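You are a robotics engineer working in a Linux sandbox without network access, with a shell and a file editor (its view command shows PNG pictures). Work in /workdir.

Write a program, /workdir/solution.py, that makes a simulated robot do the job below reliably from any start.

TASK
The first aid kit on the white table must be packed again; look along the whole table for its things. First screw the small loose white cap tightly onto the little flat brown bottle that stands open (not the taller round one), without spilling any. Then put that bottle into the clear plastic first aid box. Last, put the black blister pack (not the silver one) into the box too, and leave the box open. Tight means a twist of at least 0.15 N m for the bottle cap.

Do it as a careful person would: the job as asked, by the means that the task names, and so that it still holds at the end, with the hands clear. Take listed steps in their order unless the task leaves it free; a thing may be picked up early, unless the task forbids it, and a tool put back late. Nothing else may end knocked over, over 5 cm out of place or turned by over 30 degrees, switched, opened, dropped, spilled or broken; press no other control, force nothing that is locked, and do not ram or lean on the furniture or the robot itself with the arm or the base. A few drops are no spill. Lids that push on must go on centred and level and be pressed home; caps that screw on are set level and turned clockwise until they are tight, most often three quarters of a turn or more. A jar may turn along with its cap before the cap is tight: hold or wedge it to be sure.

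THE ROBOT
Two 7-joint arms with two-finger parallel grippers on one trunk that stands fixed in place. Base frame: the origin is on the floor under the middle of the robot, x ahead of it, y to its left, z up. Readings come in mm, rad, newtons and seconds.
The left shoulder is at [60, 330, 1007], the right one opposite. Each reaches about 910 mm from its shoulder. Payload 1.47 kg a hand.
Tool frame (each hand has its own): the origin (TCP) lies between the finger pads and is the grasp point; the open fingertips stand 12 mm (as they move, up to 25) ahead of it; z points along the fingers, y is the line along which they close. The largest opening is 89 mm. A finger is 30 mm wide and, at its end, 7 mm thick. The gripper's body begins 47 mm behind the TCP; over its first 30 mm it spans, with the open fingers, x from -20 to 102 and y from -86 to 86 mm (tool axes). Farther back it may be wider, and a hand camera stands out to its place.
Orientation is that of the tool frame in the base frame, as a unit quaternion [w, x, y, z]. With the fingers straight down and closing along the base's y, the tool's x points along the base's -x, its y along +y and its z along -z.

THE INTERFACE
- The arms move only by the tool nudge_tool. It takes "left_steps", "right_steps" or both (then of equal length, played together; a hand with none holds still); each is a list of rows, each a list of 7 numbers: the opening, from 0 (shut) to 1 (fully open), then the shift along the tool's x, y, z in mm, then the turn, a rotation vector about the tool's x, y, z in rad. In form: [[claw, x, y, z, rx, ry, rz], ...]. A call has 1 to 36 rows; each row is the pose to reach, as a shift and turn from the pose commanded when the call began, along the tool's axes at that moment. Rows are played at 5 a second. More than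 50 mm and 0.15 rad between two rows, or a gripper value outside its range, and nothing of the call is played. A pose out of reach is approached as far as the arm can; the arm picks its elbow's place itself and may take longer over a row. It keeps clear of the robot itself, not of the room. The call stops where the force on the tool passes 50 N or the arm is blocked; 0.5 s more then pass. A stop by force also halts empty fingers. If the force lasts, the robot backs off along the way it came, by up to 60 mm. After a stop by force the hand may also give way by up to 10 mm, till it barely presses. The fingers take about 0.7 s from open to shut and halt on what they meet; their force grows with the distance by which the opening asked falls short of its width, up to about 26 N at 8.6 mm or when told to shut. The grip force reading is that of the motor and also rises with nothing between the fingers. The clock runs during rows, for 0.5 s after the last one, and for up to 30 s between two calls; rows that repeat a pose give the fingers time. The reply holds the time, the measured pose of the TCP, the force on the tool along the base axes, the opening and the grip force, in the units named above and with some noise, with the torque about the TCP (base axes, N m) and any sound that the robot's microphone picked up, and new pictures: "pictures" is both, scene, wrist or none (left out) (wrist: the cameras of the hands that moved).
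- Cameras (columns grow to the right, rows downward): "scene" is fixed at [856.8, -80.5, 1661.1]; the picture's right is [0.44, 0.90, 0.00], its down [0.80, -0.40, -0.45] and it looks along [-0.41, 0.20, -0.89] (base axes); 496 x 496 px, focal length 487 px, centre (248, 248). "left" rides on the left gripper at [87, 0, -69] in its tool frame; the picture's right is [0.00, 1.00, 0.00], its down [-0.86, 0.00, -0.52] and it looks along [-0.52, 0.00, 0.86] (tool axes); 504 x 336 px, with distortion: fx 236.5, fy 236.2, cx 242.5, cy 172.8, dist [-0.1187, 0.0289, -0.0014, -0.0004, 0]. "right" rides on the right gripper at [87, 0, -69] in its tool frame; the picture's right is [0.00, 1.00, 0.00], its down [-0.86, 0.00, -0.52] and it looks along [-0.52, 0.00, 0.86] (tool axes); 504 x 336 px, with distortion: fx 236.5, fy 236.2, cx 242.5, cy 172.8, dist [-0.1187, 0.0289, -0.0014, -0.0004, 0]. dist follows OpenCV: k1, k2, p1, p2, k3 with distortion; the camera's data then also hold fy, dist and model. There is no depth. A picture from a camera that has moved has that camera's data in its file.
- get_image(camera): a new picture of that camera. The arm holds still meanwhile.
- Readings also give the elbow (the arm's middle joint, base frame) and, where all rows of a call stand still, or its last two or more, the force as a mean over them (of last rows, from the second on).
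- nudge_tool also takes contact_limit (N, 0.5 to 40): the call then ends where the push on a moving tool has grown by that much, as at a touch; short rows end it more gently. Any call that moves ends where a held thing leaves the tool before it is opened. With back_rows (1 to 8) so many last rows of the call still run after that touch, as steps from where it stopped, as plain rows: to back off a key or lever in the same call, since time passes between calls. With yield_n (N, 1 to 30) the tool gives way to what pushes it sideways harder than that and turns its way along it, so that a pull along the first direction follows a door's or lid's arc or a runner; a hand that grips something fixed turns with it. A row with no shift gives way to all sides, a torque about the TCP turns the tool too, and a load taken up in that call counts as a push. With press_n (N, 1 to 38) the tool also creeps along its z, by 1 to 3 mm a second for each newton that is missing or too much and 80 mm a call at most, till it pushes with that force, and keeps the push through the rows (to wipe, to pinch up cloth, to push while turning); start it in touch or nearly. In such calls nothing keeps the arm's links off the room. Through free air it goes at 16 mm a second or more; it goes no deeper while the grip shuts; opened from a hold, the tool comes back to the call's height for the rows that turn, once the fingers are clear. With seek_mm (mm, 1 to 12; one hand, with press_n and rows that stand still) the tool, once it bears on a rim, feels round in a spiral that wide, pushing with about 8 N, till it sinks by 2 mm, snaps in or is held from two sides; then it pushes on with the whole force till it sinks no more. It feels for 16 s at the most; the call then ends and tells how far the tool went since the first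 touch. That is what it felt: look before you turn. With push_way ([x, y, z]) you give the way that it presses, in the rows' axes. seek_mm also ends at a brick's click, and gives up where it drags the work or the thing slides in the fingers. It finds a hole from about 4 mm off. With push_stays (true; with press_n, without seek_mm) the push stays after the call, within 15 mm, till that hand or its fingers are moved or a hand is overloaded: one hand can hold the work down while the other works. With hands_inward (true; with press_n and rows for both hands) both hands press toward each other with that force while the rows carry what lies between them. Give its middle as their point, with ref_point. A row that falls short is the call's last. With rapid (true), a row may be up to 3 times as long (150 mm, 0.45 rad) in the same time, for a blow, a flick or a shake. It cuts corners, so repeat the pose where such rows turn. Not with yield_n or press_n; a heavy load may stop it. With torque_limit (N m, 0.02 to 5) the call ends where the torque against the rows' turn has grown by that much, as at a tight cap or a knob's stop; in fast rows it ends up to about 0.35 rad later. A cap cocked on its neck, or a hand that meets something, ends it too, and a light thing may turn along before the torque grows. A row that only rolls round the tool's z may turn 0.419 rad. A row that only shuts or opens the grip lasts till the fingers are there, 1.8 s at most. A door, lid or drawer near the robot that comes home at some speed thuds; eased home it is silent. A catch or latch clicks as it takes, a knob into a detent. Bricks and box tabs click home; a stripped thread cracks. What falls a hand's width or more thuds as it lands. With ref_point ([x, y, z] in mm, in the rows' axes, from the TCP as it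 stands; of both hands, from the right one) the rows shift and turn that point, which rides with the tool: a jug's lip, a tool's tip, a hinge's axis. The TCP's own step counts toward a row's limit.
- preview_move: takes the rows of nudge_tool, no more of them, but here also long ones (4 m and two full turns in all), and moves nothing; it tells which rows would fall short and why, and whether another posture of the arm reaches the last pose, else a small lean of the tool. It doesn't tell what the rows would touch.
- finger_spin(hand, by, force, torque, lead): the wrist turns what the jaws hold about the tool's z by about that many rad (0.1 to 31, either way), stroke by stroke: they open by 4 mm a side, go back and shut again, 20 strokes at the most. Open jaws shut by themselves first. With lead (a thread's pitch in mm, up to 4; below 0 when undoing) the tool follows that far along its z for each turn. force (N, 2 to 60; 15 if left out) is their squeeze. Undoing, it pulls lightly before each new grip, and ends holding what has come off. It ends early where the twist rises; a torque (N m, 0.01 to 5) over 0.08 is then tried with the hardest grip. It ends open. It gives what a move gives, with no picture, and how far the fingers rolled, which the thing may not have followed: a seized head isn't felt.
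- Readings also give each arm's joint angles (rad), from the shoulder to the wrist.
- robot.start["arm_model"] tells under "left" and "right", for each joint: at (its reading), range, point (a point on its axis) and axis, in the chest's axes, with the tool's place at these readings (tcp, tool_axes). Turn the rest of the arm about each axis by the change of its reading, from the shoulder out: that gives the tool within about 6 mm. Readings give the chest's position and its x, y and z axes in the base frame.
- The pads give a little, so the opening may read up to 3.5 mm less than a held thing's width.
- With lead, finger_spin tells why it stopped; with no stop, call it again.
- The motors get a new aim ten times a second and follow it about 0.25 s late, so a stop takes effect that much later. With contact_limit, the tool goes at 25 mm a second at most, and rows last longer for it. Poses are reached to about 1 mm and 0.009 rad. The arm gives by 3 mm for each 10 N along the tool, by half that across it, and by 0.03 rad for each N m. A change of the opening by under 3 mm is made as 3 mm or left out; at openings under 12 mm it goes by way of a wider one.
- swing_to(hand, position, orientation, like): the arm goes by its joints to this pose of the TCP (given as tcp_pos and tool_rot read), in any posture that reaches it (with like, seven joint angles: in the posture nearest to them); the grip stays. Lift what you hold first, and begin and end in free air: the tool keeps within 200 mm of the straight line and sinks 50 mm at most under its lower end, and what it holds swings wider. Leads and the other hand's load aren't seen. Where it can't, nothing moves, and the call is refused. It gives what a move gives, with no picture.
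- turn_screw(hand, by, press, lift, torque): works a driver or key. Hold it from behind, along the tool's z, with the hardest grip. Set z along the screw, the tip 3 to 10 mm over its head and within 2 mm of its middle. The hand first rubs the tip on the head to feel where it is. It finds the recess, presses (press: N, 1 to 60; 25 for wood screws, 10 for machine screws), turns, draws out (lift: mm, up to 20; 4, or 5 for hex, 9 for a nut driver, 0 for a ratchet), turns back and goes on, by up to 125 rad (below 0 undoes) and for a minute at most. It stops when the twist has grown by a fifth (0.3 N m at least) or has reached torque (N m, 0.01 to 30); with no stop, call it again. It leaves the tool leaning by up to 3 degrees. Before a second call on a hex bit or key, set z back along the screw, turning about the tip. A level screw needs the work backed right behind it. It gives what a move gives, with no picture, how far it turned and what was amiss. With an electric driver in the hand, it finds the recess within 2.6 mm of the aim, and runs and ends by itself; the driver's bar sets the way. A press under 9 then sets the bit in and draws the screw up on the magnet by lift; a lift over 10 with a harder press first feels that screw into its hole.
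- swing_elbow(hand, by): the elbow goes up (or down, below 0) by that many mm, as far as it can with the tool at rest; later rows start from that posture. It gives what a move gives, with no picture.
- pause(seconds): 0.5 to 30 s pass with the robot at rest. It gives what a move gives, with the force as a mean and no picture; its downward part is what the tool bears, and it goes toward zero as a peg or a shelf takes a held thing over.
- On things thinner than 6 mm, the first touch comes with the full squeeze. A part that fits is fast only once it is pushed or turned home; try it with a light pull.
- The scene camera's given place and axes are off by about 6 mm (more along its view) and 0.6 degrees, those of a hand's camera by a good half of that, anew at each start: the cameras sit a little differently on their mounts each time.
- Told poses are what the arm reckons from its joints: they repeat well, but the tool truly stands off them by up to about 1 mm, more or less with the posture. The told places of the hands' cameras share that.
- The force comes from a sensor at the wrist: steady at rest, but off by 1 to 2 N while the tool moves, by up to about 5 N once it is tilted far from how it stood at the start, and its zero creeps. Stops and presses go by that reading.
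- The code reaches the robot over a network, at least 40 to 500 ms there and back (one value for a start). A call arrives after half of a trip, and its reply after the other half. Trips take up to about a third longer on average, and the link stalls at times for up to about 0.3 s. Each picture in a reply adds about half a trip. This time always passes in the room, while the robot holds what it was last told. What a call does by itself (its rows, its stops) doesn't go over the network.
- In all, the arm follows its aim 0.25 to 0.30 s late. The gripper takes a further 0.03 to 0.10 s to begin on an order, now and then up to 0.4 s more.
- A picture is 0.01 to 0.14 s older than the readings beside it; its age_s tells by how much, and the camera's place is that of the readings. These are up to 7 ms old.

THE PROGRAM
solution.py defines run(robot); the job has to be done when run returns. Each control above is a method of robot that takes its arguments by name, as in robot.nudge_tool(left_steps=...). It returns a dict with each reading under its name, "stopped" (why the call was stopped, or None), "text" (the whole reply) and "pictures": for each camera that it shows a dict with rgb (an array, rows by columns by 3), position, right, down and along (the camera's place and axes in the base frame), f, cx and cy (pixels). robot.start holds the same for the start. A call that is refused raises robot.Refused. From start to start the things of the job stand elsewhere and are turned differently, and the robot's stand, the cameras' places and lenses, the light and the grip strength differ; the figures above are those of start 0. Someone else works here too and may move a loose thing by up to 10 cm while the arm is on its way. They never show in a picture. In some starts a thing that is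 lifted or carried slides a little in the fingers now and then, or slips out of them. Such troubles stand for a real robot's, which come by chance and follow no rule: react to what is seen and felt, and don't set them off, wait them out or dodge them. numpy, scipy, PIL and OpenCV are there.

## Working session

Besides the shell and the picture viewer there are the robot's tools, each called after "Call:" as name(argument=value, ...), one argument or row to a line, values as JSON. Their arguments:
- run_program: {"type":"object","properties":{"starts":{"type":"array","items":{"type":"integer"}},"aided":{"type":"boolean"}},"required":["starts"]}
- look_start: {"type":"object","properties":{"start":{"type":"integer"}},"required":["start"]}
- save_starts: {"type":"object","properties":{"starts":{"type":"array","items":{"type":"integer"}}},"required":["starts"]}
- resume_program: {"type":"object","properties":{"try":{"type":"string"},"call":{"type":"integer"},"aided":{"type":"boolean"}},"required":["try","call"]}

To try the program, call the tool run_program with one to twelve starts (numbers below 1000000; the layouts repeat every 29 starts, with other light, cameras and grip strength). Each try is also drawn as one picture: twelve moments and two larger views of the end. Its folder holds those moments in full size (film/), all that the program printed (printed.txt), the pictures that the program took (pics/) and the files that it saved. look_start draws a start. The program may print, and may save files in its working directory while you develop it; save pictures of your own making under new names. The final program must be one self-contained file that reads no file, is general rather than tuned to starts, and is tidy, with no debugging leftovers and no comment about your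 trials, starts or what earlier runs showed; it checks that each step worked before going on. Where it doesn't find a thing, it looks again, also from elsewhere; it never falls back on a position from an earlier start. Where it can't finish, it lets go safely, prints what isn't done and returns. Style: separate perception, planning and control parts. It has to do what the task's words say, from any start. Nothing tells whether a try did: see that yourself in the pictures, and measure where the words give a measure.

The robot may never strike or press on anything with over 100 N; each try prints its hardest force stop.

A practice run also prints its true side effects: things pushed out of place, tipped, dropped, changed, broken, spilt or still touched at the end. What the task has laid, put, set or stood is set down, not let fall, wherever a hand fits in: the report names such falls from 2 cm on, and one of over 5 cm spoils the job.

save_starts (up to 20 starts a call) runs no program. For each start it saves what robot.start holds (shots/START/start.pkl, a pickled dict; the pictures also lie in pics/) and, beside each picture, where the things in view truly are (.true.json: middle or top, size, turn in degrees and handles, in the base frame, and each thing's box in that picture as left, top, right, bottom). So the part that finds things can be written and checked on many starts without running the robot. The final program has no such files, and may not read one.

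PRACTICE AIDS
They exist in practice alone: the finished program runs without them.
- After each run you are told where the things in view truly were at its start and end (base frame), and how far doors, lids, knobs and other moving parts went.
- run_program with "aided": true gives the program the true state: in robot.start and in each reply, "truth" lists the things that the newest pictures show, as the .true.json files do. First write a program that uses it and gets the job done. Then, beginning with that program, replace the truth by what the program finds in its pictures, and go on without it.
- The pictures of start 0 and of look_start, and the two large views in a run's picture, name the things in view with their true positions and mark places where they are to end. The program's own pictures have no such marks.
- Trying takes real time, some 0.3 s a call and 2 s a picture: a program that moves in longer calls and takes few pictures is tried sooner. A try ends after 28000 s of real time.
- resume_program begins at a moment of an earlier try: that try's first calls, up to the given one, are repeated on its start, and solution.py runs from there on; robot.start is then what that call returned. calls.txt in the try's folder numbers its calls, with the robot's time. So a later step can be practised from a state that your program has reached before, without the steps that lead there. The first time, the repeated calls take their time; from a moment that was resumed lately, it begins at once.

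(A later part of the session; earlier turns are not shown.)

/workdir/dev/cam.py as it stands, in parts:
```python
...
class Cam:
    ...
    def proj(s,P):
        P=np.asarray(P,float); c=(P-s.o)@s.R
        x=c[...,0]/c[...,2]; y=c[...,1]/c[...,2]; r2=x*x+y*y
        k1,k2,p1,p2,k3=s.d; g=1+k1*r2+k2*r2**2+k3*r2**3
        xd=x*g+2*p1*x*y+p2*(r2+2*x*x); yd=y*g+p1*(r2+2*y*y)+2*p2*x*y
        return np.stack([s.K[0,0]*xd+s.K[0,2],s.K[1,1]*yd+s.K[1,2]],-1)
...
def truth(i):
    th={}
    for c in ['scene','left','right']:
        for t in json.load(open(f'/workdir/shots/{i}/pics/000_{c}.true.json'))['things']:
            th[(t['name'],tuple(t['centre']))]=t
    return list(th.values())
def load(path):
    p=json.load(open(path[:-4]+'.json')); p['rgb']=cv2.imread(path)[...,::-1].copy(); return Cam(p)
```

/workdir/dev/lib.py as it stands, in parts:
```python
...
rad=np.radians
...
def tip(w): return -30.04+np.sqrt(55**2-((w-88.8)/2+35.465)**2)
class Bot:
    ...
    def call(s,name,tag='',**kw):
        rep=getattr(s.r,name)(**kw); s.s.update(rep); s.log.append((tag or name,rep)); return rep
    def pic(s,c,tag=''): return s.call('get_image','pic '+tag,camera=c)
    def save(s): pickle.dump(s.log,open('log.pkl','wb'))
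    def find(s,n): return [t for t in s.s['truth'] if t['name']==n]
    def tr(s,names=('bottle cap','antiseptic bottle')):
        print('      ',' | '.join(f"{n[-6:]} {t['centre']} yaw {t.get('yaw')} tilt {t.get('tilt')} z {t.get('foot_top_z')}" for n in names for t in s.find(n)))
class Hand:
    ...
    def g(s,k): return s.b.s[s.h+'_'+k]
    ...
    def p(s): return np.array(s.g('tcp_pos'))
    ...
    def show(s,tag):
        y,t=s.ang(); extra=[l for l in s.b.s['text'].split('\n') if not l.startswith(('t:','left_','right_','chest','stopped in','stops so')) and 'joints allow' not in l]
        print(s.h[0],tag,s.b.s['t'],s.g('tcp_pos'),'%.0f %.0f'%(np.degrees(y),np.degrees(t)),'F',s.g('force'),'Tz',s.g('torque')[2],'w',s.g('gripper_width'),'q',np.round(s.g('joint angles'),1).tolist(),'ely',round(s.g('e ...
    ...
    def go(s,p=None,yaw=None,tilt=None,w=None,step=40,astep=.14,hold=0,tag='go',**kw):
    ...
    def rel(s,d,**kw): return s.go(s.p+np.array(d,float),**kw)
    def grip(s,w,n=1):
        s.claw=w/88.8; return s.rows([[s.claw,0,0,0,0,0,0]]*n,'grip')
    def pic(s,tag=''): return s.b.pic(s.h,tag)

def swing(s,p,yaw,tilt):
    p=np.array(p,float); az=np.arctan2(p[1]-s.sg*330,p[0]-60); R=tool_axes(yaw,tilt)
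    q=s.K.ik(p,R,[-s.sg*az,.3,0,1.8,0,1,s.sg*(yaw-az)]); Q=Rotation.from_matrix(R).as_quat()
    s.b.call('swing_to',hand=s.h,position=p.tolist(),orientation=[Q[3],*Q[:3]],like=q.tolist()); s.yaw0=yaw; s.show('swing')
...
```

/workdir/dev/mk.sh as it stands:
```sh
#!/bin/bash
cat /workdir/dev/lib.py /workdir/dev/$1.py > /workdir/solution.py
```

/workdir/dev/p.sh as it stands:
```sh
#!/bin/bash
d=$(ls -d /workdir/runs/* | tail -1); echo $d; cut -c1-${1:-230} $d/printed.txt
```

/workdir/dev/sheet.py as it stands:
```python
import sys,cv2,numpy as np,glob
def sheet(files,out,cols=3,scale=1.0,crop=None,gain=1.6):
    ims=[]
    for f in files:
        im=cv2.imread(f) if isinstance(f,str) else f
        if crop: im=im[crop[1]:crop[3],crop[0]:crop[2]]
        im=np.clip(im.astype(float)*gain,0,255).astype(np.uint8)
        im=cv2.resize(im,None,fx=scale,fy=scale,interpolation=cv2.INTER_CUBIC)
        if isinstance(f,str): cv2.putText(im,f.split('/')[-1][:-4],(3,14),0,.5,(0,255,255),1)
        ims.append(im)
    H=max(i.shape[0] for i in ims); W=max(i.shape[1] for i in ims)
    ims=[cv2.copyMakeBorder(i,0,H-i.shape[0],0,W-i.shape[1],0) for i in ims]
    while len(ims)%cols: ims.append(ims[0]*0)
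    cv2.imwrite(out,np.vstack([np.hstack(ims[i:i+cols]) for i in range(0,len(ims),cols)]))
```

```bash
cd /workdir; cat > dev/e9.py <<'E'
def run(robot):
    b=Bot(robot); L,R=b.L,b.R
    L.swing([560,250,1000],0,rad(25)); L.pic()
    R.swing([560,-200,1000],0,rad(25)); R.pic()
    L.go([700,211,930],0,rad(25),hold=1); L.pic()
    P=np.array([591.,240]); Y=rad(69+90)
    L.go([*P,900],rad(69),0,hold=1); L.pic(); 
    L.go([*P,830],Y,0,w=76,hold=3); L.pic(); b.tr(('blister pack',))
    L.go([*P,730+tip(76)+5],hold=1); L.pic()
    L.rel([0,0,-10],step=1,contact_limit=3,tag='touch'); b.call('pause',seconds=.5); L.show('p')
    z=L.p[2]-tip(76); print('table',z)
    L.go([*P,z+tip(62)+.5],hold=1)
    for w in (70,66,63,60,57):
        L.grip(w,3); print(L.g('gripper_force'))
        if L.g('gripper_force')>5: break
    b.tr(('blister pack',))
    L.rel([0,0,10],step=3); b.tr(('blister pack',)); L.pic()
    L.rel([0,0,90],step=20); b.tr(('blister pack',)); L.pic()
    L.go(None,0); L.go([736+22,211+5,850],0,0,hold=1); L.pic(); b.tr(('blister pack',))
    L.go([736+22,211+5,765],step=15); L.rel([0,0,-15],step=1,contact_limit=3,tag='touch'); b.tr(('blister pack',)); L.pic()
    L.rel([0,0,.5]); L.grip(L.g('gripper_width')+8,3); L.rel([0,0,120],step=20); b.tr(('blister pack',)); L.pic()
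    b.save()
E
dev/mk.sh e9; python3 - <<'E'
import sys; sys.path.insert(0,'dev')
from cam import *
seen={}
for i in range(29):
    T=truth(i); bx=[t for t in T if t['name']=='first aid box'][0]['centre']
    for t in T:
        if t['name'] in('antiseptic bottle',) or 'centre' not in t: continue
        k=(t['name'],round((t['centre'][0]-bx[0])/10)*10,round((t['centre'][1]-bx[1])/10)*10)
        seen.setdefault(k,[t.get('size'),t.get('yaw'),t.get('foot_top_z'),0]); seen[k][3]+=1
for k,v in sorted(seen.items(),key=lambda k:-k[0][2]):
    if k[0]!='blister pack' or v[3]>5: print(k,v)
E
```

```text
('wipe sachet', 110, 100) [None, None, None, 1]
('cotton wool roll', 0, 80) [None, None, None, 14]
('gauze bandage', -40, 10) [None, None, None, 17]
('first aid box', 0, 0) [[162.0, 240.0, 74.0], 1.0, [733.0, 807.0], 29]
('first aid lid', 0, 0) [[170.0, 248.0, 12.0], -179.0, [730.0, 741.0], 11]
('plaster strip', 130, -40) [None, None, None, 1]
('surgical tape roll', -50, -80) [[42.0, 42.0, 25.0], 90.0, [727.0, 786.0], 19]
('gauze swab', 160, -80) [None, None, None, 1]
('crepe bandage', 40, -160) [None, None, None, 7]
('bottle cap', -130, -320) [[23.0, 23.0, 14.0], 0.0, [730.0, 744.0], 25]
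('blister pack', -40, -520) [[64.0, 59.0, 4.0], 14.0, [730.0, 734.0], 10]
('Monday lid', 40, -530) [None, None, None, 2]
('Tuesday lid', 60, -530) [None, None, None, 1]
('Wednesday lid', 90, -530) [None, None, None, 1]
('contents list', -150, -560) [None, None, None, 15]
('tweezer arm', -30, -600) [None, None, None, 1]
('inspection card', -80, -700) [None, None, None, 1]
('rubber stamp', -190, -740) [[62.0, 32.0, 78.0], 80.0, [730.0, 808.0], 3]
('lid', -80, -800) [[33.0, 33.0, 20.0], 80.0, [849.0, 869.0], 2]
('medicine bottle', -80, -800) [[54.0, 54.0, 136.0], 80.0, [730.0, 866.0], 2]
('hand gel pump bottle', -180, -830) [[72.0, 72.0, 177.0], 100.0, [730.0, 907.0], 2]
('hand gel pump bottle pump', -170, -840) [None, None, None, 2]
('digital thermometer', 80, -840) [[185.0, 24.0, 13.0], 2.0, [730.0, 743.0], 1]
('tumbler', -90, -910) [[80.0, 78.0, 92.0], 0.0, [730.0, 822.0], 1]
('lid', -180, -930) [[32.0, 32.0, 13.0], 100.0, [933.0, 946.0], 2]
('water bottle', -180, -930) [[64.0, 64.0, 213.0], 100.0, [730.0, 943.0], 2]
```

Call:
run_program(
  starts=[6],
  aided=true,
)

```text
start 6: the program ran to its end; ended at 53 s after 34 calls; force stops 0; side effects: none; picture: runs/013_start6/film.png
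truly, at the start (base frame, mm): antiseptic bottle middle [679.0, -9.0, 773.0], turned 52.0 degrees; first aid box middle [736.0, 211.0, 770.0], turned 1.0 degrees; blister pack middle [591.0, 240.0, 732.0], turned 69.0 degrees; bottle cap middle [610.0, -110.0, 737.0], turned 0.0 degrees; contents list middle [585.0, -345.0, 731.0], its own corners [[538.0, -422.0, 730.0], [643.0, -415.0, 730.0], [632.0, -268.0, 730.0], [528.0, -275.0, 731.0]], 100% lying open; blister pack middle [695.0, -310.0, 732.0], turned 14.0 degrees
truly, at the end (base frame, mm): antiseptic bottle middle [679.0, -9.0, 773.0], turned 52.0 degrees; first aid box middle [736.0, 211.0, 770.0], turned 1.0 degrees; blister pack middle [573.0, 325.0, 732.0], turned 66.0 degrees; gauze bandage middle [694.0, 217.0, 751.0]; cotton wool roll middle [737.0, 288.0, 753.0]; first aid lid middle [736.0, 211.0, 736.0], turned -179.0 degrees; surgical tape roll middle [689.0, 130.0, 757.0], turned 90.0 degrees; plaster strip middle [868.0, 172.0, 731.0], its own corners [[825.0, 106.0, 731.0], [911.0, 106.0, 731.0], [911.0, 238.0, 731.0], [825.0, 238.0, 730.0]], 100% lying open; wipe sachet middle [844.0, 307.0, 732.0]; clear plastic bag middle [893.0, 168.0, 732.0]; crepe bandage middle [780.0, 48.0, 750.0]; burn gel sachet middle [898.0, 280.0, 732.0]; gauze swab middle [893.0, 136.0, 732.0], its own corners [[868.0, 93.0, 734.0], [936.0, 112.0, 731.0], [917.0, 179.0, 732.0], [850.0, 160.0, 732.0]], 100% lying open; bottle cap middle [610.0, -110.0, 737.0], turned 0.0 degrees; contents list middle [585.0, -345.0, 731.0], its own corners [[538.0, -422.0, 730.0], [643.0, -415.0, 730.0], [632.0, -268.0, 730.0], [528.0, -275.0, 731.0]], 100% lying open; blister pack middle [695.0, -310.0, 732.0], turned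 14.0 degrees
truly, parts that move: Monday lid turns from 0 (shut) to 125 (open) degrees: -0 at the start, -0 to -0 on the way, -0 at the end; tweezer arm turns from 0 (shut) to 2 (open) degrees: -0 at the start, -0 to -0 on the way, -0 at the end; Tuesday lid turns from 0 (shut) to 125 (open) degrees: -0 at the start, -0 to -0 on the way, -0 at the end; Wednesday lid turns from 0 (shut) to 125 (open) degrees: -0 at the start, -0 to -0 on the way, -0 at the end
0.3, 0.7, 2.7] ely 251 
0.0
l grip 27.6 [590.9, 240.1, 751.5] 159 -0 F [0.1, 0.0, 0.2] Tz 0.0 w 66.1 q [0.5, 0.6, -0.3, 2.0, 0.3, 0.7, 2.7] ely 251 
0.0
l grip 29.0 [590.9, 240.1, 751.5] 159 -0 F [0.1, -0.1, 0.3] Tz 0.0 w 62.7 q [0.5, 0.6, -0.3, 2.0, 0.3, 0.7, 2.7] ely 251 
0.1
l grip 30.4 [590.9, 240.1, 751.5] 159 -0 F [0.0, -0.1, 0.3] Tz 0.0 w 59.9 q [0.5, 0.6, -0.3, 2.0, 0.3, 0.7, 2.7] ely 251 
0.3
l grip 31.8 [591.1, 240.2, 752.0] 159 -0 F [0.3, 0.7, 1.3] Tz -0.01 w 57.1 q [0.5, 0.6, -0.3, 2.0, 0.3, 0.7, 2.7] ely 251 
0.3
       r pack [573.0, 325.0, 732.0] yaw 66.0 tilt 0 z [730.0, 734.0] | r pack [695.0, -310.0, 732.0] yaw 14.0 tilt 0 z [730.0, 734.0]
l go 33.3 [591.4, 240.5, 761.4] 159 -0 F [0.1, 0.0, -0.3] Tz 0.0 w 56.8 q [0.5, 0.6, -0.3, 2.0, 0.3, 0.7, 2.7] ely 253 
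       r pack [573.0, 325.0, 732.0] yaw 66.0 tilt 0 z [730.0, 734.0] | r pack [695.0, -310.0, 732.0] yaw 14.0 tilt 0 z [730.0, 734.0]
l go 35.5 [591.4, 240.3, 851.3] 159 -0 F [0.4, 0.0, -0.1] Tz 0.0 w 56.8 q [0.5, 0.4, -0.4, 1.9, 0.2, 0.9, 2.8] ely 268 
       r pack [573.0, 325.0, 732.0] yaw 66.0 tilt 0 z [730.0, 734.0] | r pack [695.0, -310.0, 732.0] yaw 14.0 tilt 0 z [730.0, 734.0]
l go 40.6 [591.5, 240.3, 851.6] -0 -0 F [0.0, 0.1, 0.3] Tz 0.01 w 56.8 q [0.2, 0.4, 0.0, 1.9, -0.0, 0.9, 0.2] ely 306 
l go 42.7 [757.3, 215.5, 849.9] -0 0 F [0.3, 0.2, 0.3] Tz -0.01 w 56.8 q [0.2, 1.0, 0.0, 0.8, -0.0, 1.3, 0.2] ely 286 
       r pack [573.0, 325.0, 732.0] yaw 66.0 tilt 0 z [730.0, 734.0] | r pack [695.0, -310.0, 732.0] yaw 14.0 tilt 0 z [730.0, 734.0]
l go 45.1 [759.0, 216.5, 765.4] -0 0 F [0.2, 0.1, 0.2] Tz 0.0 w 56.8 q [0.2, 1.1, 0.0, 0.9, -0.0, 1.1, 0.2] ely 285 
l touch 47.9 [758.7, 216.2, 758.1] -0 -0 F [0.0, 0.2, 0.8] Tz 0.0 w 57.1 q [0.2, 1.2, 0.0, 0.8, -0.0, 1.1, 0.2] ely 284 stopped in row 10 (left hand): the force on the tool changed by as much as was asked; the 
       r pack [573.0, 325.0, 732.0] yaw 66.0 tilt 0 z [730.0, 734.0] | r pack [695.0, -310.0, 732.0] yaw 14.0 tilt 0 z [730.0, 734.0]
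l go 49.2 [758.7, 216.2, 758.2] -0 -0 F [0.0, 0.2, 0.4] Tz -0.01 w 56.8 q [0.2, 1.2, 0.0, 0.8, -0.0, 1.1, 0.2] ely 284 
l grip 50.8 [758.3, 216.6, 758.1] -0 0 F [0.1, 0.1, 0.0] Tz 0.0 w 64.7 q [0.2, 1.1, 0.0, 0.9, -0.0, 1.1, 0.2] ely 285 
l go 52.8 [758.5, 215.9, 876.6] -0 -0 F [0.0, 0.1, -0.2] Tz 0.0 w 64.7 q [0.2, 1.1, 0.0, 0.7, -0.0, 1.4, 0.2] ely 285 
       r pack [573.0, 325.0, 732.0] yaw 66.0 tilt 0 z [730.0, 734.0] | r pack [695.0, -310.0, 732.0] yaw 14.0 tilt 0 z [730.0, 734.0]
```

```bash
cd /workdir; dev/p.sh 170 | head -14; python3 -c "
import sys; sys.path.insert(0,'dev')
from sheet import sheet
import glob
f=sorted(glob.glob('runs/013_start6/pics/*.png'))[3:]
sheet(f,'v/a.png',cols=3,scale=1.0,gain=1.5)
"
```

```text
/workdir/runs/013_start6
l swing 3.9 [560.5, 250.0, 1000.8] 0 25 F [-0.4, 0.7, -0.4] Tz -0.03 w 88.8 q [0.2, -0.2, -0.0, 2.3, -0.1, 0.6, 0.3] ely 331 
r swing 8.4 [560.0, -200.6, 1000.4] -0 25 F [-0.1, 0.1, 0.0] Tz -0.02 w 88.8 q [0.3, -0.1, -0.1, 2.2, -0.2, 0.6, 0.4] ely -328 
l go 10.7 [699.4, 211.3, 928.8] -0 25 F [-0.4, 1.0, -0.4] Tz -0.05 w 88.8 q [0.2, 0.4, -0.0, 1.8, -0.2, 0.5, 0.3] ely 298 
l go 14.1 [591.3, 239.9, 900.4] 69 0 F [0.0, 0.0, 0.3] Tz 0.01 w 88.8 q [0.3, 0.3, -0.2, 1.9, 0.1, 1.0, 1.3] ely 295 
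l go 18.2 [590.9, 239.8, 830.0] 159 0 F [0.0, 0.1, 0.2] Tz 0.0 w 75.9 q [0.5, 0.4, -0.4, 1.9, 0.2, 0.8, 2.8] ely 265 
       r pack [591.0, 240.0, 732.0] yaw 69.0 tilt 0 z [730.0, 734.0] | r pack [695.0, -310.0, 732.0] yaw 14.0 tilt 0 z [730.0, 734.0]
l go 19.9 [591.5, 239.8, 751.5] 159 0 F [0.3, 0.0, 0.1] Tz 0.0 w 75.9 q [0.5, 0.6, -0.3, 2.0, 0.3, 0.7, 2.7] ely 250 
l touch 22.3 [591.1, 239.8, 747.3] 159 -0 F [0.2, 0.2, 0.5] Tz -0.01 w 75.9 q [0.5, 0.6, -0.3, 2.0, 0.3, 0.6, 2.7] ely 251 stopped in row 6 (left hand): the force on the 
l p 23.5 [591.1, 239.9, 747.3] 159 -0 F [0.2, 0.1, 0.4] Tz 0.0 w 75.9 q [0.5, 0.6, -0.3, 2.0, 0.3, 0.6, 2.7] ely 251 
table 730.647112158274
l go 24.7 [590.8, 240.1, 751.5] 159 -0 F [0.1, -0.1, 0.0] Tz 0.0 w 75.9 q [0.5, 0.6, -0.3, 2.0, 0.3, 0.7, 2.7] ely 251 
l grip 26.2 [590.9, 240.1, 751.5] 159 -0 F [0.1, 0.0, 0.1] Tz 0.0 w 70.0 q [0.5, 0.6, -0.3, 2.0, 0.3, 0.7, 2.7] ely 251 
0.0
```

View /workdir/v/a.png

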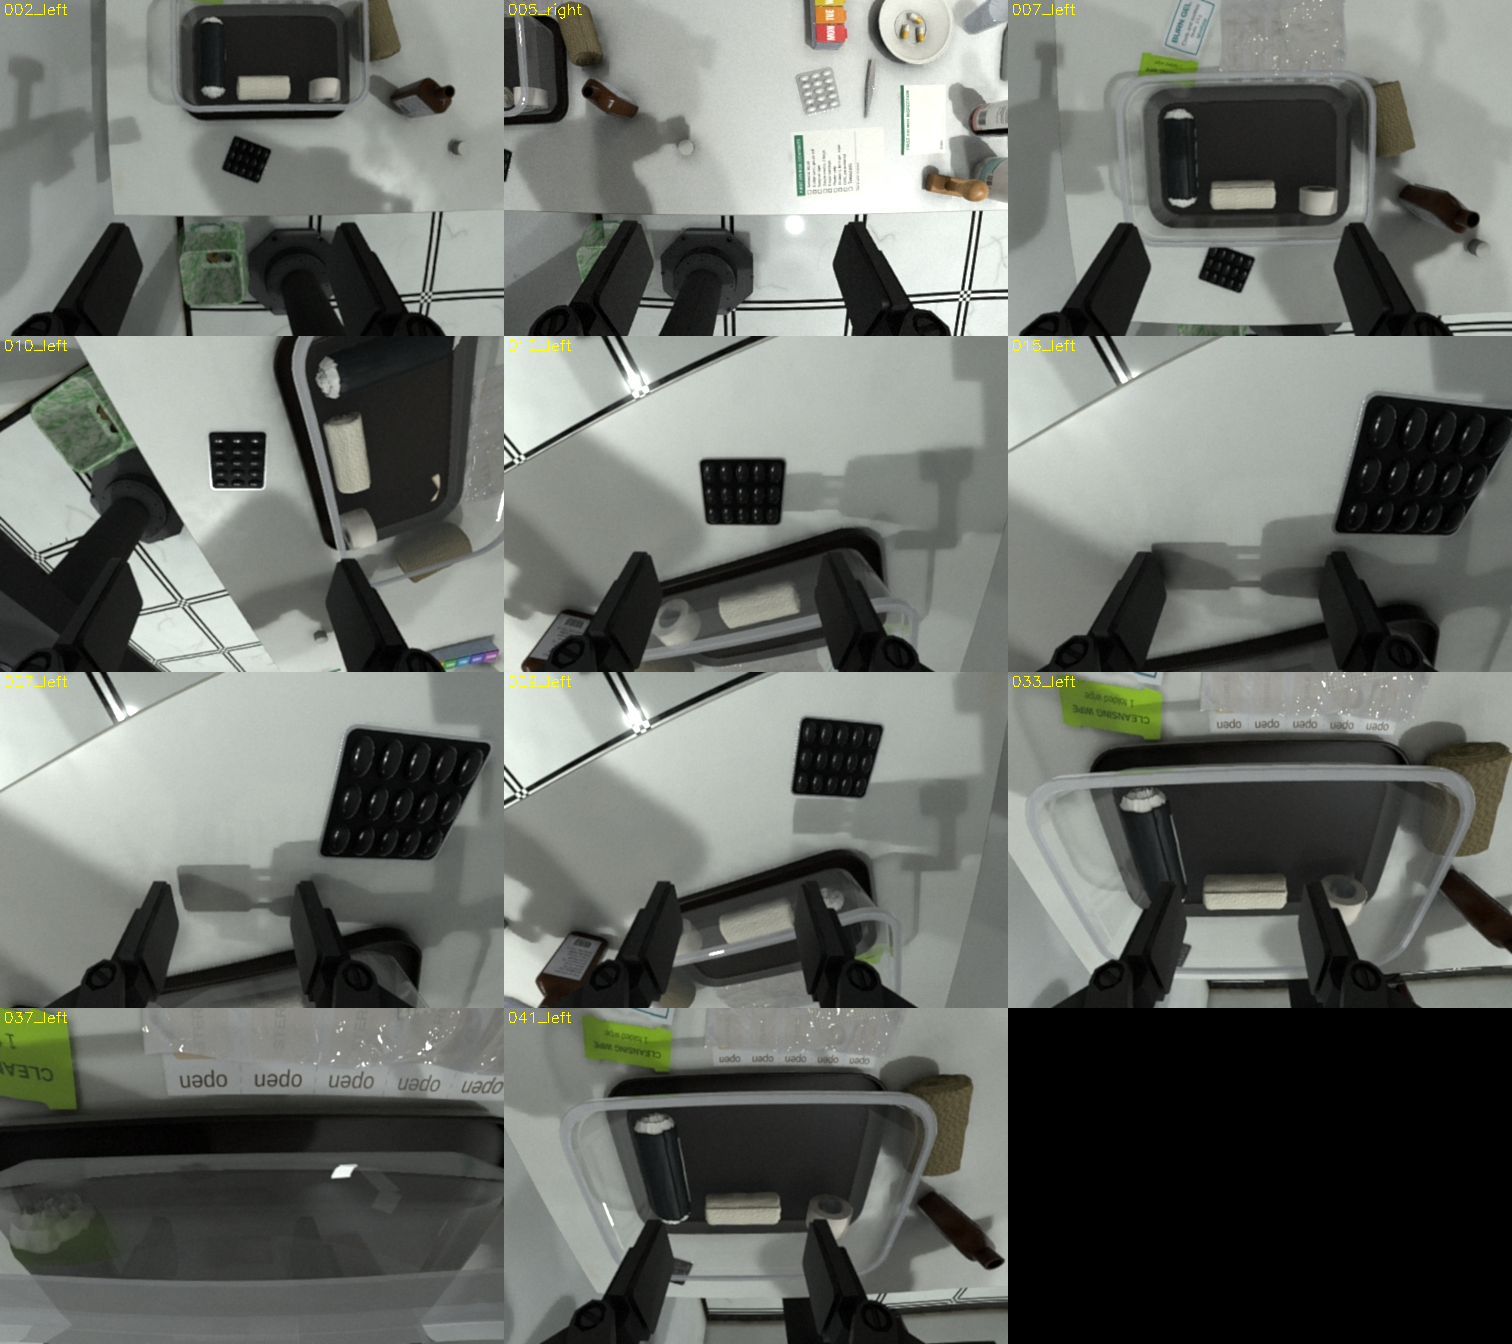

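```bash
cd /workdir; cat > dev/e9.py <<'E'
def run(robot):
    b=Bot(robot); L,R=b.L,b.R
    L.swing([560,250,1000],0,rad(25)); L.pic()
    def pack():
        t=[t for t in b.find('blister pack') if t['centre'][1]>0][0]; return np.array(t['centre'][:2]),rad(t['yaw'])
    def tr(): print('     ',[(t['centre'],t.get('yaw'),t.get('tilt'),t.get('size')) for t in b.find('blister pack') if t['centre'][1]>0])
    for k in range(3):
        P,Y=pack()
        L.go([*P,830],Y,0,w=76,hold=3)
        L.go([*P,730+tip(76)+7],hold=1); L.pic()
        if np.linalg.norm(pack()[0]-P)<3: break
        L.rel([0,0,80])
    L.rel([0,0,-10],step=1,contact_limit=3,tag='touch')
    z=L.p[2]-tip(76); print('table',z)
    L.go([*P,z+tip(59)-.3],hold=1)
    for w in (66,62,58.5,55):
        L.grip(w,3); print(L.g('gripper_force')); tr()
        if L.g('gripper_force')>5: break
    L.rel([0,0,10],step=3); tr(); L.pic()
    L.rel([0,0,90],step=20); tr(); L.pic()
    L.go(None,0); L.go([736+22,211+5,850],0,0,hold=1); L.pic(); tr()
    L.go([736+22,211+5,765],step=15); L.rel([0,0,-15],step=1,contact_limit=3,tag='touch'); tr(); L.pic()
    L.rel([0,0,.5]); L.grip(L.g('gripper_width')+8,3); L.rel([0,0,120],step=20); tr(); L.pic()
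    b.save()
E
dev/mk.sh e9
```

```text
(no output)
```

Call:
run_program(
  starts=[6],
  aided=true,
)

```text
start 6: the program ran to its end; ended at 37 s after 25 calls; force stops 0; side effects: none; picture: runs/014_start6/film.png
truly, at the start (base frame, mm): antiseptic bottle middle [679.0, -9.0, 773.0], turned 52.0 degrees; first aid box middle [736.0, 211.0, 770.0], turned 1.0 degrees; blister pack middle [591.0, 240.0, 732.0], turned 69.0 degrees; bottle cap middle [610.0, -110.0, 737.0], turned 0.0 degrees; contents list middle [585.0, -345.0, 731.0], its own corners [[538.0, -422.0, 730.0], [643.0, -415.0, 730.0], [632.0, -268.0, 730.0], [528.0, -275.0, 731.0]], 100% lying open; blister pack middle [695.0, -310.0, 732.0], turned 14.0 degrees
truly, at the end (base frame, mm): antiseptic bottle middle [679.0, -9.0, 773.0], turned 52.0 degrees; first aid box middle [748.0, 210.0, 770.0], turned 1.0 degrees; blister pack middle [591.0, 240.0, 732.0], turned 69.0 degrees; gauze bandage middle [705.0, 216.0, 751.0]; cotton wool roll middle [745.0, 287.0, 753.0]; first aid lid middle [736.0, 210.0, 736.0], turned -179.0 degrees; surgical tape roll middle [699.0, 130.0, 756.0], turned 99.0 degrees; plaster strip middle [868.0, 172.0, 731.0], its own corners [[825.0, 106.0, 731.0], [911.0, 106.0, 731.0], [911.0, 238.0, 731.0], [825.0, 238.0, 730.0]], 100% lying open; wipe sachet middle [844.0, 307.0, 732.0]; clear plastic bag middle [893.0, 168.0, 732.0]; crepe bandage middle [780.0, 48.0, 750.0]; burn gel sachet middle [898.0, 280.0, 732.0]; gauze swab middle [893.0, 136.0, 732.0], its own corners [[868.0, 93.0, 734.0], [936.0, 112.0, 731.0], [917.0, 179.0, 732.0], [850.0, 160.0, 732.0]], 100% lying open; bottle cap middle [610.0, -110.0, 737.0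], turned 0.0 degrees; contents list middle [585.0, -345.0, 731.0], its own corners [[538.0, -422.0, 730.0], [643.0, -415.0, 730.0], [632.0, -268.0, 730.0], [528.0, -275.0, 731.0]], 100% lying open; clear plastic bag middle [1130.0, 72.0, 731.0]
] Tz 0.0 w 75.9 q [0.1, 0.6, 0.0, 2.0, -0.0, 0.6, 1.4] ely 300 stopped in row 5 (left hand): the force on the tool changed by as much as was asked; the c
table 735.247112158274
l go 12.2 [591.2, 240.4, 755.8] 69 -0 F [0.1, 0.2, 0.0] Tz 0.0 w 75.9 q [0.2, 0.5, 0.0, 2.0, -0.0, 0.6, 1.4] ely 300 
l grip 13.8 [591.2, 240.4, 755.8] 69 -0 F [-0.1, 0.0, 0.1] Tz -0.01 w 66.1 q [0.2, 0.5, 0.0, 2.0, -0.0, 0.6, 1.4] ely 300 
0.0
      [([591.0, 240.0, 732.0], 69.0, 0, [64.0, 59.0, 4.0])]
l grip 15.2 [591.1, 240.4, 755.8] 69 -0 F [0.1, 0.0, -0.1] Tz 0.0 w 61.9 q [0.2, 0.5, 0.0, 2.0, -0.0, 0.6, 1.4] ely 300 
0.1
      [([591.0, 240.0, 732.0], 69.0, 0, [64.0, 59.0, 4.0])]
l grip 16.6 [591.2, 240.4, 755.8] 69 -0 F [-0.2, 0.1, 0.1] Tz 0.01 w 58.8 q [0.2, 0.5, 0.0, 2.0, -0.0, 0.6, 1.4] ely 300 
0.0
      [([591.0, 240.0, 732.0], 69.0, 0, [64.0, 59.0, 4.0])]
l grip 17.9 [591.1, 240.4, 755.8] 69 -0 F [-0.2, 0.1, 0.1] Tz 0.0 w 54.9 q [0.2, 0.5, 0.0, 2.0, -0.0, 0.6, 1.4] ely 300 
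0.0
      [([591.0, 240.0, 732.0], 69.0, 0, [64.0, 59.0, 4.0])]
l go 19.5 [591.1, 240.2, 766.5] 69 -0 F [0.4, 0.2, -0.1] Tz -0.01 w 54.9 q [0.2, 0.5, 0.0, 2.0, -0.0, 0.7, 1.4] ely 301 
      [([591.0, 240.0, 732.0], 69.0, 0, [64.0, 59.0, 4.0])]
l go 21.6 [590.9, 240.6, 856.0] 69 0 F [0.1, 0.3, -0.1] Tz 0.0 w 54.9 q [0.2, 0.3, 0.0, 1.9, -0.0, 0.9, 1.4] ely 306 
      [([591.0, 240.0, 732.0], 69.0, 0, [64.0, 59.0, 4.0])]
l go 24.6 [590.4, 240.5, 855.9] 0 0 F [0.0, 0.1, 0.2] Tz 0.01 w 54.9 q [0.0, 0.4, 0.2, 1.9, -0.1, 0.9, 0.2] ely 320 
l go 26.7 [758.2, 215.4, 849.9] -0 -0 F [0.2, 0.2, 0.3] Tz -0.01 w 54.9 q [0.1, 1.1, 0.1, 0.8, -0.1, 1.3, 0.2] ely 293 
      [([591.0, 240.0, 732.0], 69.0, 0, [64.0, 59.0, 4.0])]
l go 29.0 [758.4, 216.2, 765.6] -0 0 F [0.1, 0.1, 0.4] Tz 0.0 w 54.9 q [0.1, 1.1, 0.1, 0.9, -0.1, 1.1, 0.2] ely 294 
l touch 31.9 [758.2, 216.0, 758.2] -0 -0 F [0.1, 0.2, 1.0] Tz 0.0 w 54.9 q [0.1, 1.2, 0.1, 0.8, -0.1, 1.1, 0.2] ely 293 stopped in row 10 (left hand): the force on the tool changed by as much as was asked; the 
      [([591.0, 240.0, 732.0], 69.0, 0, [64.0, 59.0, 4.0])]
l go 33.2 [758.2, 216.0, 758.2] -0 -0 F [0.2, 0.1, 0.7] Tz -0.01 w 54.9 q [0.1, 1.2, 0.1, 0.8, -0.1, 1.1, 0.2] ely 293 
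l grip 34.8 [758.2, 216.0, 758.2] -0 -0 F [0.1, 0.0, 0.1] Tz 0.0 w 62.7 q [0.1, 1.2, 0.1, 0.8, -0.1, 1.1, 0.2] ely 293 
l go 36.9 [757.9, 216.0, 878.9] -0 -0 F [0.3, 0.6, 0.2] Tz 0.0 w 62.7 q [0.1, 1.1, 0.1, 0.7, -0.1, 1.4, 0.2] ely 290 
      [([591.0, 240.0, 732.0], 69.0, 0, [64.0, 59.0, 4.0])]
```

```bash
cd /workdir; sed -i 's/rad(t\[.yaw.\])$/rad(t["yaw"]+90)/; s/tip(59)-.3/tip(64)-.3/; s/(66,62,58.5,55)/(70,66.5,63,60)/' dev/e9.py; dev/mk.sh e9; grep -n 'yaw"\]' dev/e9.py
```

```text
5:        t=[t for t in b.find('blister pack') if t['centre'][1]>0][0]; return np.array(t['centre'][:2]),rad(t["yaw"]+90)
```

Call:
run_program(
  starts=[6],
  aided=true,
)

```text
start 6: the program ran to its end; ended at 43 s after 25 calls; force stops 0; side effects: none; picture: runs/015_start6/film.png
truly, at the start (base frame, mm): antiseptic bottle middle [679.0, -9.0, 773.0], turned 52.0 degrees; first aid box middle [736.0, 211.0, 770.0], turned 1.0 degrees; blister pack middle [591.0, 240.0, 732.0], turned 69.0 degrees; bottle cap middle [610.0, -110.0, 737.0], turned 0.0 degrees; contents list middle [585.0, -345.0, 731.0], its own corners [[538.0, -422.0, 730.0], [643.0, -415.0, 730.0], [632.0, -268.0, 730.0], [528.0, -275.0, 731.0]], 100% lying open; blister pack middle [695.0, -310.0, 732.0], turned 14.0 degrees
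truly, at the end (base frame, mm): antiseptic bottle middle [679.0, -9.0, 773.0], turned 52.0 degrees; first aid box middle [736.0, 211.0, 770.0], turned 1.0 degrees; blister pack middle [591.0, 240.0, 732.0], turned 69.0 degrees; gauze bandage middle [694.0, 217.0, 751.0]; cotton wool roll middle [737.0, 288.0, 753.0]; first aid lid middle [736.0, 210.0, 736.0], turned -179.0 degrees; surgical tape roll middle [689.0, 130.0, 757.0], turned 90.0 degrees; plaster strip middle [868.0, 172.0, 731.0], its own corners [[825.0, 106.0, 731.0], [911.0, 106.0, 731.0], [911.0, 238.0, 731.0], [825.0, 238.0, 730.0]], 100% lying open; wipe sachet middle [844.0, 307.0, 732.0]; clear plastic bag middle [893.0, 168.0, 732.0]; crepe bandage middle [780.0, 48.0, 750.0]; burn gel sachet middle [898.0, 280.0, 732.0]; gauze swab middle [893.0, 136.0, 732.0], its own corners [[868.0, 93.0, 734.0], [936.0, 112.0, 731.0], [917.0, 179.0, 732.0], [850.0, 160.0, 732.0]], 100% lying open; bottle cap middle [610.0, -110.0, 737.0], turned 0.0 degrees; contents list middle [585.0, -345.0, 731.0], its own corners [[538.0, -422.0, 730.0], [643.0, -415.0, 730.0], [632.0, -268.0, 730.0], [528.0, -275.0, 731.0]], 100% lying open; clear plastic bag middle [1130.0, 72.0, 731.0]
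] Tz 0.01 w 75.9 q [0.2, 0.6, -0.1, 2.0, 0.1, 0.6, 2.9] ely 287 stopped in row 9 (left hand): the force on the tool changed by as much as was asked; the c
table 730.747112158274
l go 15.3 [590.9, 239.4, 750.5] 159 0 F [0.5, -0.2, -0.3] Tz 0.0 w 75.9 q [0.2, 0.6, -0.1, 2.0, 0.1, 0.6, 2.9] ely 287 
l grip 16.9 [590.7, 239.9, 750.5] 159 -0 F [0.0, 0.4, 0.2] Tz 0.0 w 70.0 q [0.2, 0.6, -0.1, 2.0, 0.1, 0.6, 2.9] ely 288 
0.0
      [([591.0, 240.0, 732.0], 69.0, 0, [64.0, 59.0, 4.0])]
l grip 18.3 [590.7, 239.9, 750.5] 159 -0 F [0.1, 0.3, 0.0] Tz 0.0 w 66.9 q [0.2, 0.6, -0.1, 2.0, 0.1, 0.6, 2.9] ely 288 
0.1
      [([591.0, 240.0, 732.0], 69.0, 0, [64.0, 59.0, 4.0])]
l grip 19.6 [590.8, 239.8, 750.8] 159 -0 F [0.4, 0.2, 0.7] Tz 0.01 w 63.3 q [0.2, 0.6, -0.1, 2.0, 0.1, 0.6, 2.9] ely 288 
0.3
      [([591.0, 240.0, 732.0], 69.0, 0, [64.0, 59.0, 4.0])]
l grip 21.4 [590.9, 240.1, 752.0] 159 0 F [-1.3, 0.3, 4.4] Tz 0.0 w 59.9 q [0.2, 0.6, -0.1, 2.0, 0.1, 0.6, 2.9] ely 288 
1.3
      [([591.0, 240.0, 732.0], 69.0, 0, [64.0, 59.0, 4.0])]
l go 23.0 [590.7, 240.4, 760.3] 159 0 F [0.1, -0.1, -0.1] Tz -0.01 w 59.6 q [0.2, 0.5, -0.1, 2.0, 0.1, 0.7, 2.9] ely 289 
      [([591.0, 240.0, 732.0], 69.0, 0, [64.0, 59.0, 4.0])]
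l go 25.1 [590.4, 239.6, 850.6] 159 0 F [0.1, 0.2, -0.2] Tz 0.0 w 59.6 q [0.3, 0.4, -0.1, 1.9, 0.0, 0.9, 2.9] ely 295 
      [([591.0, 240.0, 732.0], 69.0, 0, [64.0, 59.0, 4.0])]
l go 30.2 [590.5, 240.0, 850.1] 0 0 F [0.3, 0.3, 0.1] Tz 0.01 w 59.6 q [-0.1, 0.4, 0.3, 1.9, -0.2, 0.9, 0.3] ely 334 
l go 32.4 [758.0, 215.9, 850.0] 0 -0 F [-0.1, 0.1, 0.5] Tz -0.01 w 59.6 q [0.1, 1.1, 0.2, 0.8, -0.2, 1.3, 0.2] ely 300 
      [([591.0, 240.0, 732.0], 69.0, 0, [64.0, 59.0, 4.0])]
l go 34.8 [758.5, 215.1, 764.9] 0 -0 F [0.0, 0.2, 0.2] Tz 0.0 w 59.6 q [0.1, 1.2, 0.2, 0.8, -0.2, 1.2, 0.2] ely 301 
l touch 37.4 [758.6, 215.2, 757.3] 0 -0 F [0.0, 0.1, 0.6] Tz 0.0 w 59.6 q [0.1, 1.2, 0.2, 0.8, -0.2, 1.1, 0.2] ely 301 stopped in row 9 (left hand): the force on the tool changed by as much as was asked; the c
      [([591.0, 240.0, 732.0], 69.0, 0, [64.0, 59.0, 4.0])]
l go 38.7 [758.6, 215.2, 757.3] 0 -0 F [-0.1, 0.1, 0.4] Tz 0.0 w 59.6 q [0.1, 1.2, 0.2, 0.8, -0.2, 1.1, 0.2] ely 301 
l grip 40.3 [758.6, 215.2, 757.3] 0 -0 F [0.0, 0.0, 0.1] Tz 0.0 w 67.5 q [0.1, 1.2, 0.2, 0.8, -0.2, 1.1, 0.2] ely 301 
l go 42.2 [758.5, 215.9, 877.0] 0 -0 F [0.1, 0.3, -0.1] Tz 0.0 w 67.5 q [0.1, 1.1, 0.2, 0.7, -0.2, 1.4, 0.2] ely 296 
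      [([591.0, 240.0, 732.0], 69.0, 0, [64.0, 59.0, 4.0])]
```

```bash
cd /workdir; ls runs/015_start6/pics/*.png; cat > /tmp/m.py <<'E'
import sys,glob; sys.path.insert(0,'dev')
from cam import *
ims=[]
fs=['runs/013_start6/pics/012_left.png']+sorted(glob.glob('runs/015_start6/pics/*_left.png'))[2:4]
for f in fs:
    c=load(f)
    U,V=np.meshgrid(np.arange(-50,50,.2),np.arange(-50,50,.2)); a=np.radians(69)
    uv=c.proj(np.stack([591+U*np.cos(a)+V*np.sin(a),240+U*np.sin(a)-V*np.cos(a),0*U+731],-1)).astype(np.float32)
    im=cv2.remap(c.rgb[...,::-1],uv[...,0],uv[...,1],cv2.INTER_CUBIC); im=np.clip(im*1.6,0,255).astype(np.uint8)
    for k in range(0,500,50): cv2.line(im,(k,0),(k,500),(0,200,255),1); cv2.line(im,(0,k),(500,k),(0,200,255),1)
    ims.append(im)
raw=[cv2.resize(np.clip(cv2.imread(f)*1.6,0,255).astype(np.uint8),(500,333)) for f in fs]
cv2.imwrite('v/a.png',np.vstack([np.hstack(ims),np.hstack(raw)]))
E
python3 /tmp/m.py
```

```text
runs/015_start6/pics/000_left.png
runs/015_start6/pics/000_right.png
runs/015_start6/pics/000_scene.png
runs/015_start6/pics/002_left.png
runs/015_start6/pics/006_left.png
runs/015_start6/pics/016_left.png
runs/015_start6/pics/018_left.png
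runs/015_start6/pics/022_left.png
runs/015_start6/pics/026_left.png
runs/015_start6/pics/030_left.png
```

View /workdir/v/a.png

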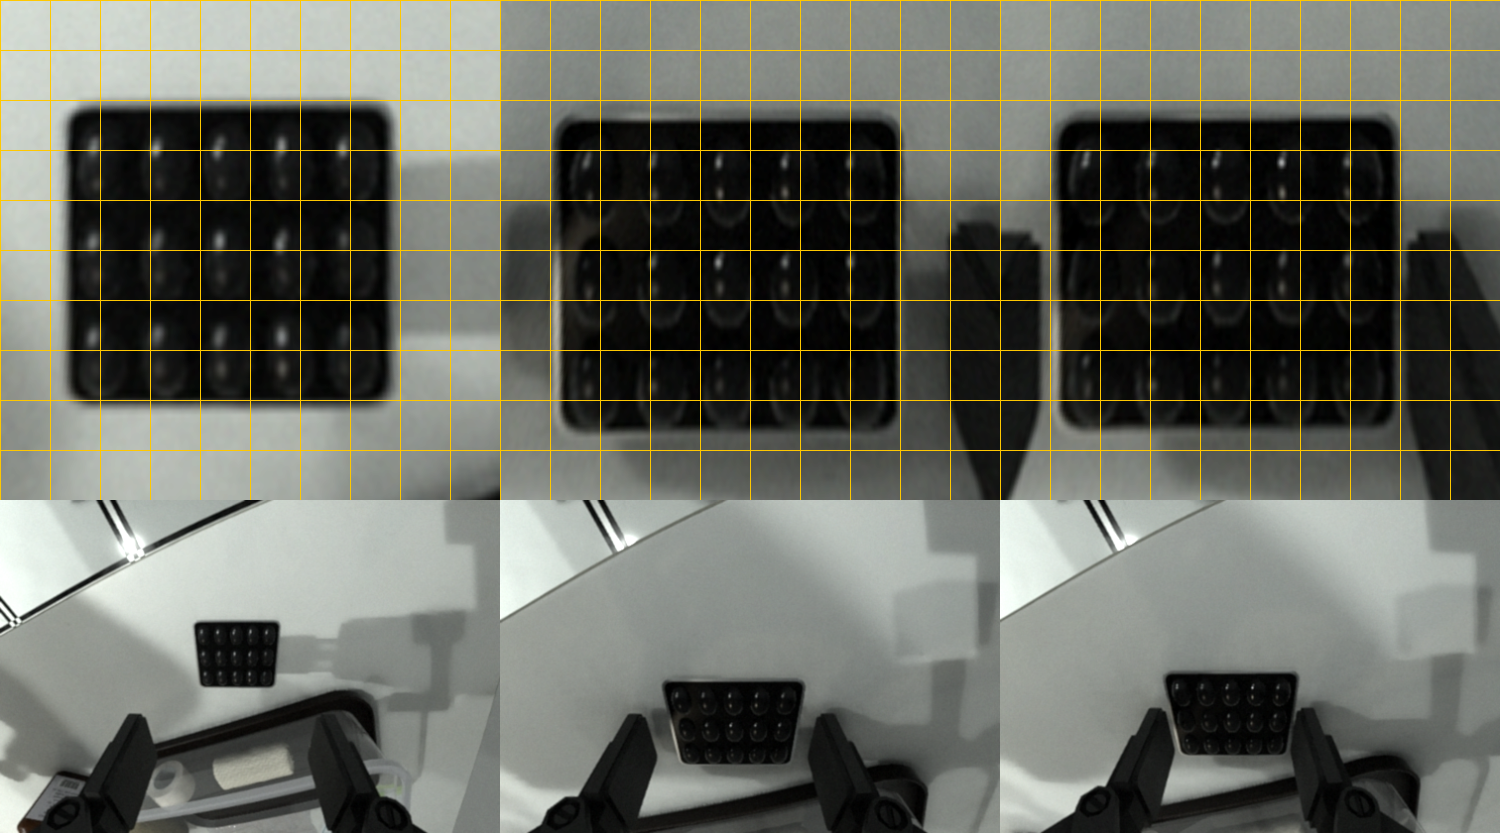

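```bash
cd /workdir; cat > dev/e9.py <<'E'
def run(robot):
    b=Bot(robot); L,R=b.L,b.R
    L.show=lambda tag: print(tag,L.g('tcp_pos'),'F',L.g('force'),'w',L.g('gripper_width'),L.g('gripper_force'),(b.s['stopped'] or '')[:50],b.s.get('sound',''))
    L.swing([560,250,1000],0,rad(25)); L.pic()
    def pack():
        t=[t for t in b.find('blister pack') if t['centre'][1]>0][0]; return np.array(t['centre'][:2]),rad(t["yaw"]+90)
    def tr(): print('     ',[(t['centre'],t.get('yaw'),t.get('tilt'),t.get('size')) for t in b.find('blister pack') if t['centre'][1]>0])
    for k in range(3):
        P,Y=pack()
        L.go([*P,830],Y,0,w=76,hold=3)
        L.go([*P,730+tip(76)+7],hold=1); L.pic()
        if np.linalg.norm(pack()[0]-P)<3: break
        L.rel([0,0,80])
    L.rel([0,0,-10],step=1,contact_limit=3,tag='touch')
    z=L.p[2]-tip(76); print('table',z)
    for dz in (0,):
        for w in (70,66,62.5,59,55.5,52,48):
            L.go([*P,z+tip(w)+dz],hold=1)
            L.grip(w,3)
            if L.g('gripper_force')>8: break
        tr(); L.pic()
        L.rel([0,0,10],step=3); tr(); L.pic()
        L.rel([0,0,90],step=20); tr(); L.pic()
    L.go(None,0); L.go([736+22,211+5,850],0,0,hold=1); tr()
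    L.go([736+22,211+5,765],step=15); L.rel([0,0,-15],step=1,contact_limit=3,tag='touch'); tr()
    L.rel([0,0,.5]); L.grip(L.g('gripper_width')+12,3); L.rel([0,0,120],step=20); tr(); L.pic()
    b.save()
E
dev/mk.sh e9
```

```text
(no output)
```

Call:
run_program(
  starts=[6],
  aided=true,
)

```text
start 6: the program ran to its end; ended at 55 s after 33 calls; force stops 1, the hardest at 50 N; side effects: none; picture: runs/016_start6/film.png
truly, at the start (base frame, mm): antiseptic bottle middle [679.0, -9.0, 773.0], turned 52.0 degrees; first aid box middle [736.0, 211.0, 770.0], turned 1.0 degrees; blister pack middle [591.0, 240.0, 732.0], turned 69.0 degrees; bottle cap middle [610.0, -110.0, 737.0], turned 0.0 degrees; contents list middle [585.0, -345.0, 731.0], its own corners [[538.0, -422.0, 730.0], [643.0, -415.0, 730.0], [632.0, -268.0, 730.0], [528.0, -275.0, 731.0]], 100% lying open; blister pack middle [695.0, -310.0, 732.0], turned 14.0 degrees
truly, at the end (base frame, mm): antiseptic bottle middle [679.0, -9.0, 773.0], turned 52.0 degrees; first aid box middle [736.0, 211.0, 770.0], turned 1.0 degrees; blister pack middle [591.0, 245.0, 732.0], turned 69.0 degrees; gauze bandage middle [694.0, 217.0, 751.0]; cotton wool roll middle [737.0, 288.0, 753.0]; first aid lid middle [736.0, 211.0, 736.0], turned -179.0 degrees; surgical tape roll middle [689.0, 130.0, 757.0], turned 90.0 degrees; plaster strip middle [868.0, 172.0, 731.0], its own corners [[825.0, 106.0, 731.0], [911.0, 106.0, 731.0], [911.0, 238.0, 731.0], [825.0, 238.0, 730.0]], 100% lying open; wipe sachet middle [844.0, 307.0, 732.0]; clear plastic bag middle [893.0, 168.0, 732.0]; crepe bandage middle [780.0, 48.0, 750.0]; burn gel sachet middle [898.0, 280.0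, 732.0]; gauze swab middle [893.0, 136.0, 732.0], its own corners [[868.0, 93.0, 734.0], [936.0, 112.0, 731.0], [917.0, 179.0, 732.0], [850.0, 160.0, 732.0]], 100% lying open; bottle cap middle [610.0, -110.0, 737.0], turned 0.0 degrees; contents list middle [585.0, -345.0, 731.0], its own corners [[538.0, -422.0, 730.0], [643.0, -415.0, 730.0], [632.0, -268.0, 730.0], [528.0, -275.0, 731.0]], 100% lying open; clear plastic bag middle [1130.0, 72.0, 731.0]
swing [560.5, 250.0, 1000.8] F [-0.4, 0.7, -0.4] w 88.8 0.0  
go [590.4, 240.0, 828.6] F [0.1, 0.5, 0.1] w 75.9 0.1  
go [590.7, 240.2, 754.2] F [0.2, 0.0, 0.1] w 75.9 0.1  
touch [591.2, 240.2, 747.4] F [-0.1, 0.3, 0.4] w 75.9 0.4 stopped in row 10 (left hand): the force on the to 
table 730.747112158274
go [590.6, 240.0, 748.3] F [0.1, 0.1, 0.1] w 75.9 0.0  
grip [590.7, 239.5, 749.2] F [0.1, -0.4, 1.7] w 70.3 1.0  
go [591.0, 241.3, 749.5] F [0.2, 0.0, 0.2] w 70.0 0.0  
grip [591.3, 241.0, 750.0] F [0.4, 0.4, 0.8] w 66.1 0.4  
go [590.7, 239.5, 750.8] F [0.2, 0.0, 0.1] w 66.1 0.0  
grip [590.7, 239.4, 751.1] F [0.2, 0.1, 0.5] w 62.7 0.1  
go [590.7, 239.4, 751.1] F [0.3, 0.1, 0.6] w 62.7 0.1  
grip [591.9, 239.7, 752.4] F [0.9, 0.3, 2.2] w 59.1 0.9  
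go [590.8, 239.9, 752.7] F [0.8, -0.1, 2.7] w 59.1 0.1  
grip [591.6, 241.0, 754.4] F [0.6, 0.6, 6.6] w 56.8 2.0 stopped in row 3 (left hand): the force on the too 
go [591.1, 240.3, 753.5] F [1.8, 1.5, 6.5] w 57.1 2.5  
grip [591.3, 239.2, 755.9] F [0.0, -0.7, 3.0] w 52.4 0.4 stopped in row 3 (left hand): the held thing left  
go [591.7, 240.0, 755.6] F [-0.6, -0.2, 6.1] w 53.2 1.6  
grip [592.7, 240.1, 756.0] F [0.9, 0.3, 5.7] w 50.4 1.3  
      [([593.0, 243.0, 732.0], 69.0, 0, [64.0, 59.0, 4.0])]
go [590.9, 240.5, 762.5] F [0.2, 0.1, 0.0] w 49.3 0.0  
      [([591.0, 245.0, 732.0], 69.0, 0, [64.0, 59.0, 4.0])]
go [591.5, 240.7, 853.1] F [0.0, 0.3, 0.0] w 49.3 0.1  
      [([591.0, 245.0, 732.0], 69.0, 0, [64.0, 59.0, 4.0])]
go [591.4, 240.0, 852.8] F [0.5, 0.1, 0.1] w 49.3 0.1  
go [758.4, 217.0, 850.1] F [0.1, 0.4, 0.2] w 49.3 0.1  
      [([591.0, 245.0, 732.0], 69.0, 0, [64.0, 59.0, 4.0])]
go [758.9, 215.1, 765.1] F [0.4, 0.2, 0.0] w 49.3 0.1  
touch [758.4, 215.6, 759.0] F [0.4, 0.2, 0.5] w 49.3 0.1 stopped in row 9 (left hand): the force on the too 
      [([591.0, 245.0, 732.0], 69.0, 0, [64.0, 59.0, 4.0])]
go [758.5, 215.6, 759.0] F [0.4, 0.2, 0.1] w 49.3 0.1  
grip [758.5, 215.6, 759.0] F [0.4, 0.3, -0.2] w 61.3 0.0  
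go [757.6, 215.4, 879.8] F [0.6, -0.2, -0.1] w 61.3 0.0  
      [([591.0, 245.0, 732.0], 69.0, 0, [64.0, 59.0, 4.0])]
```

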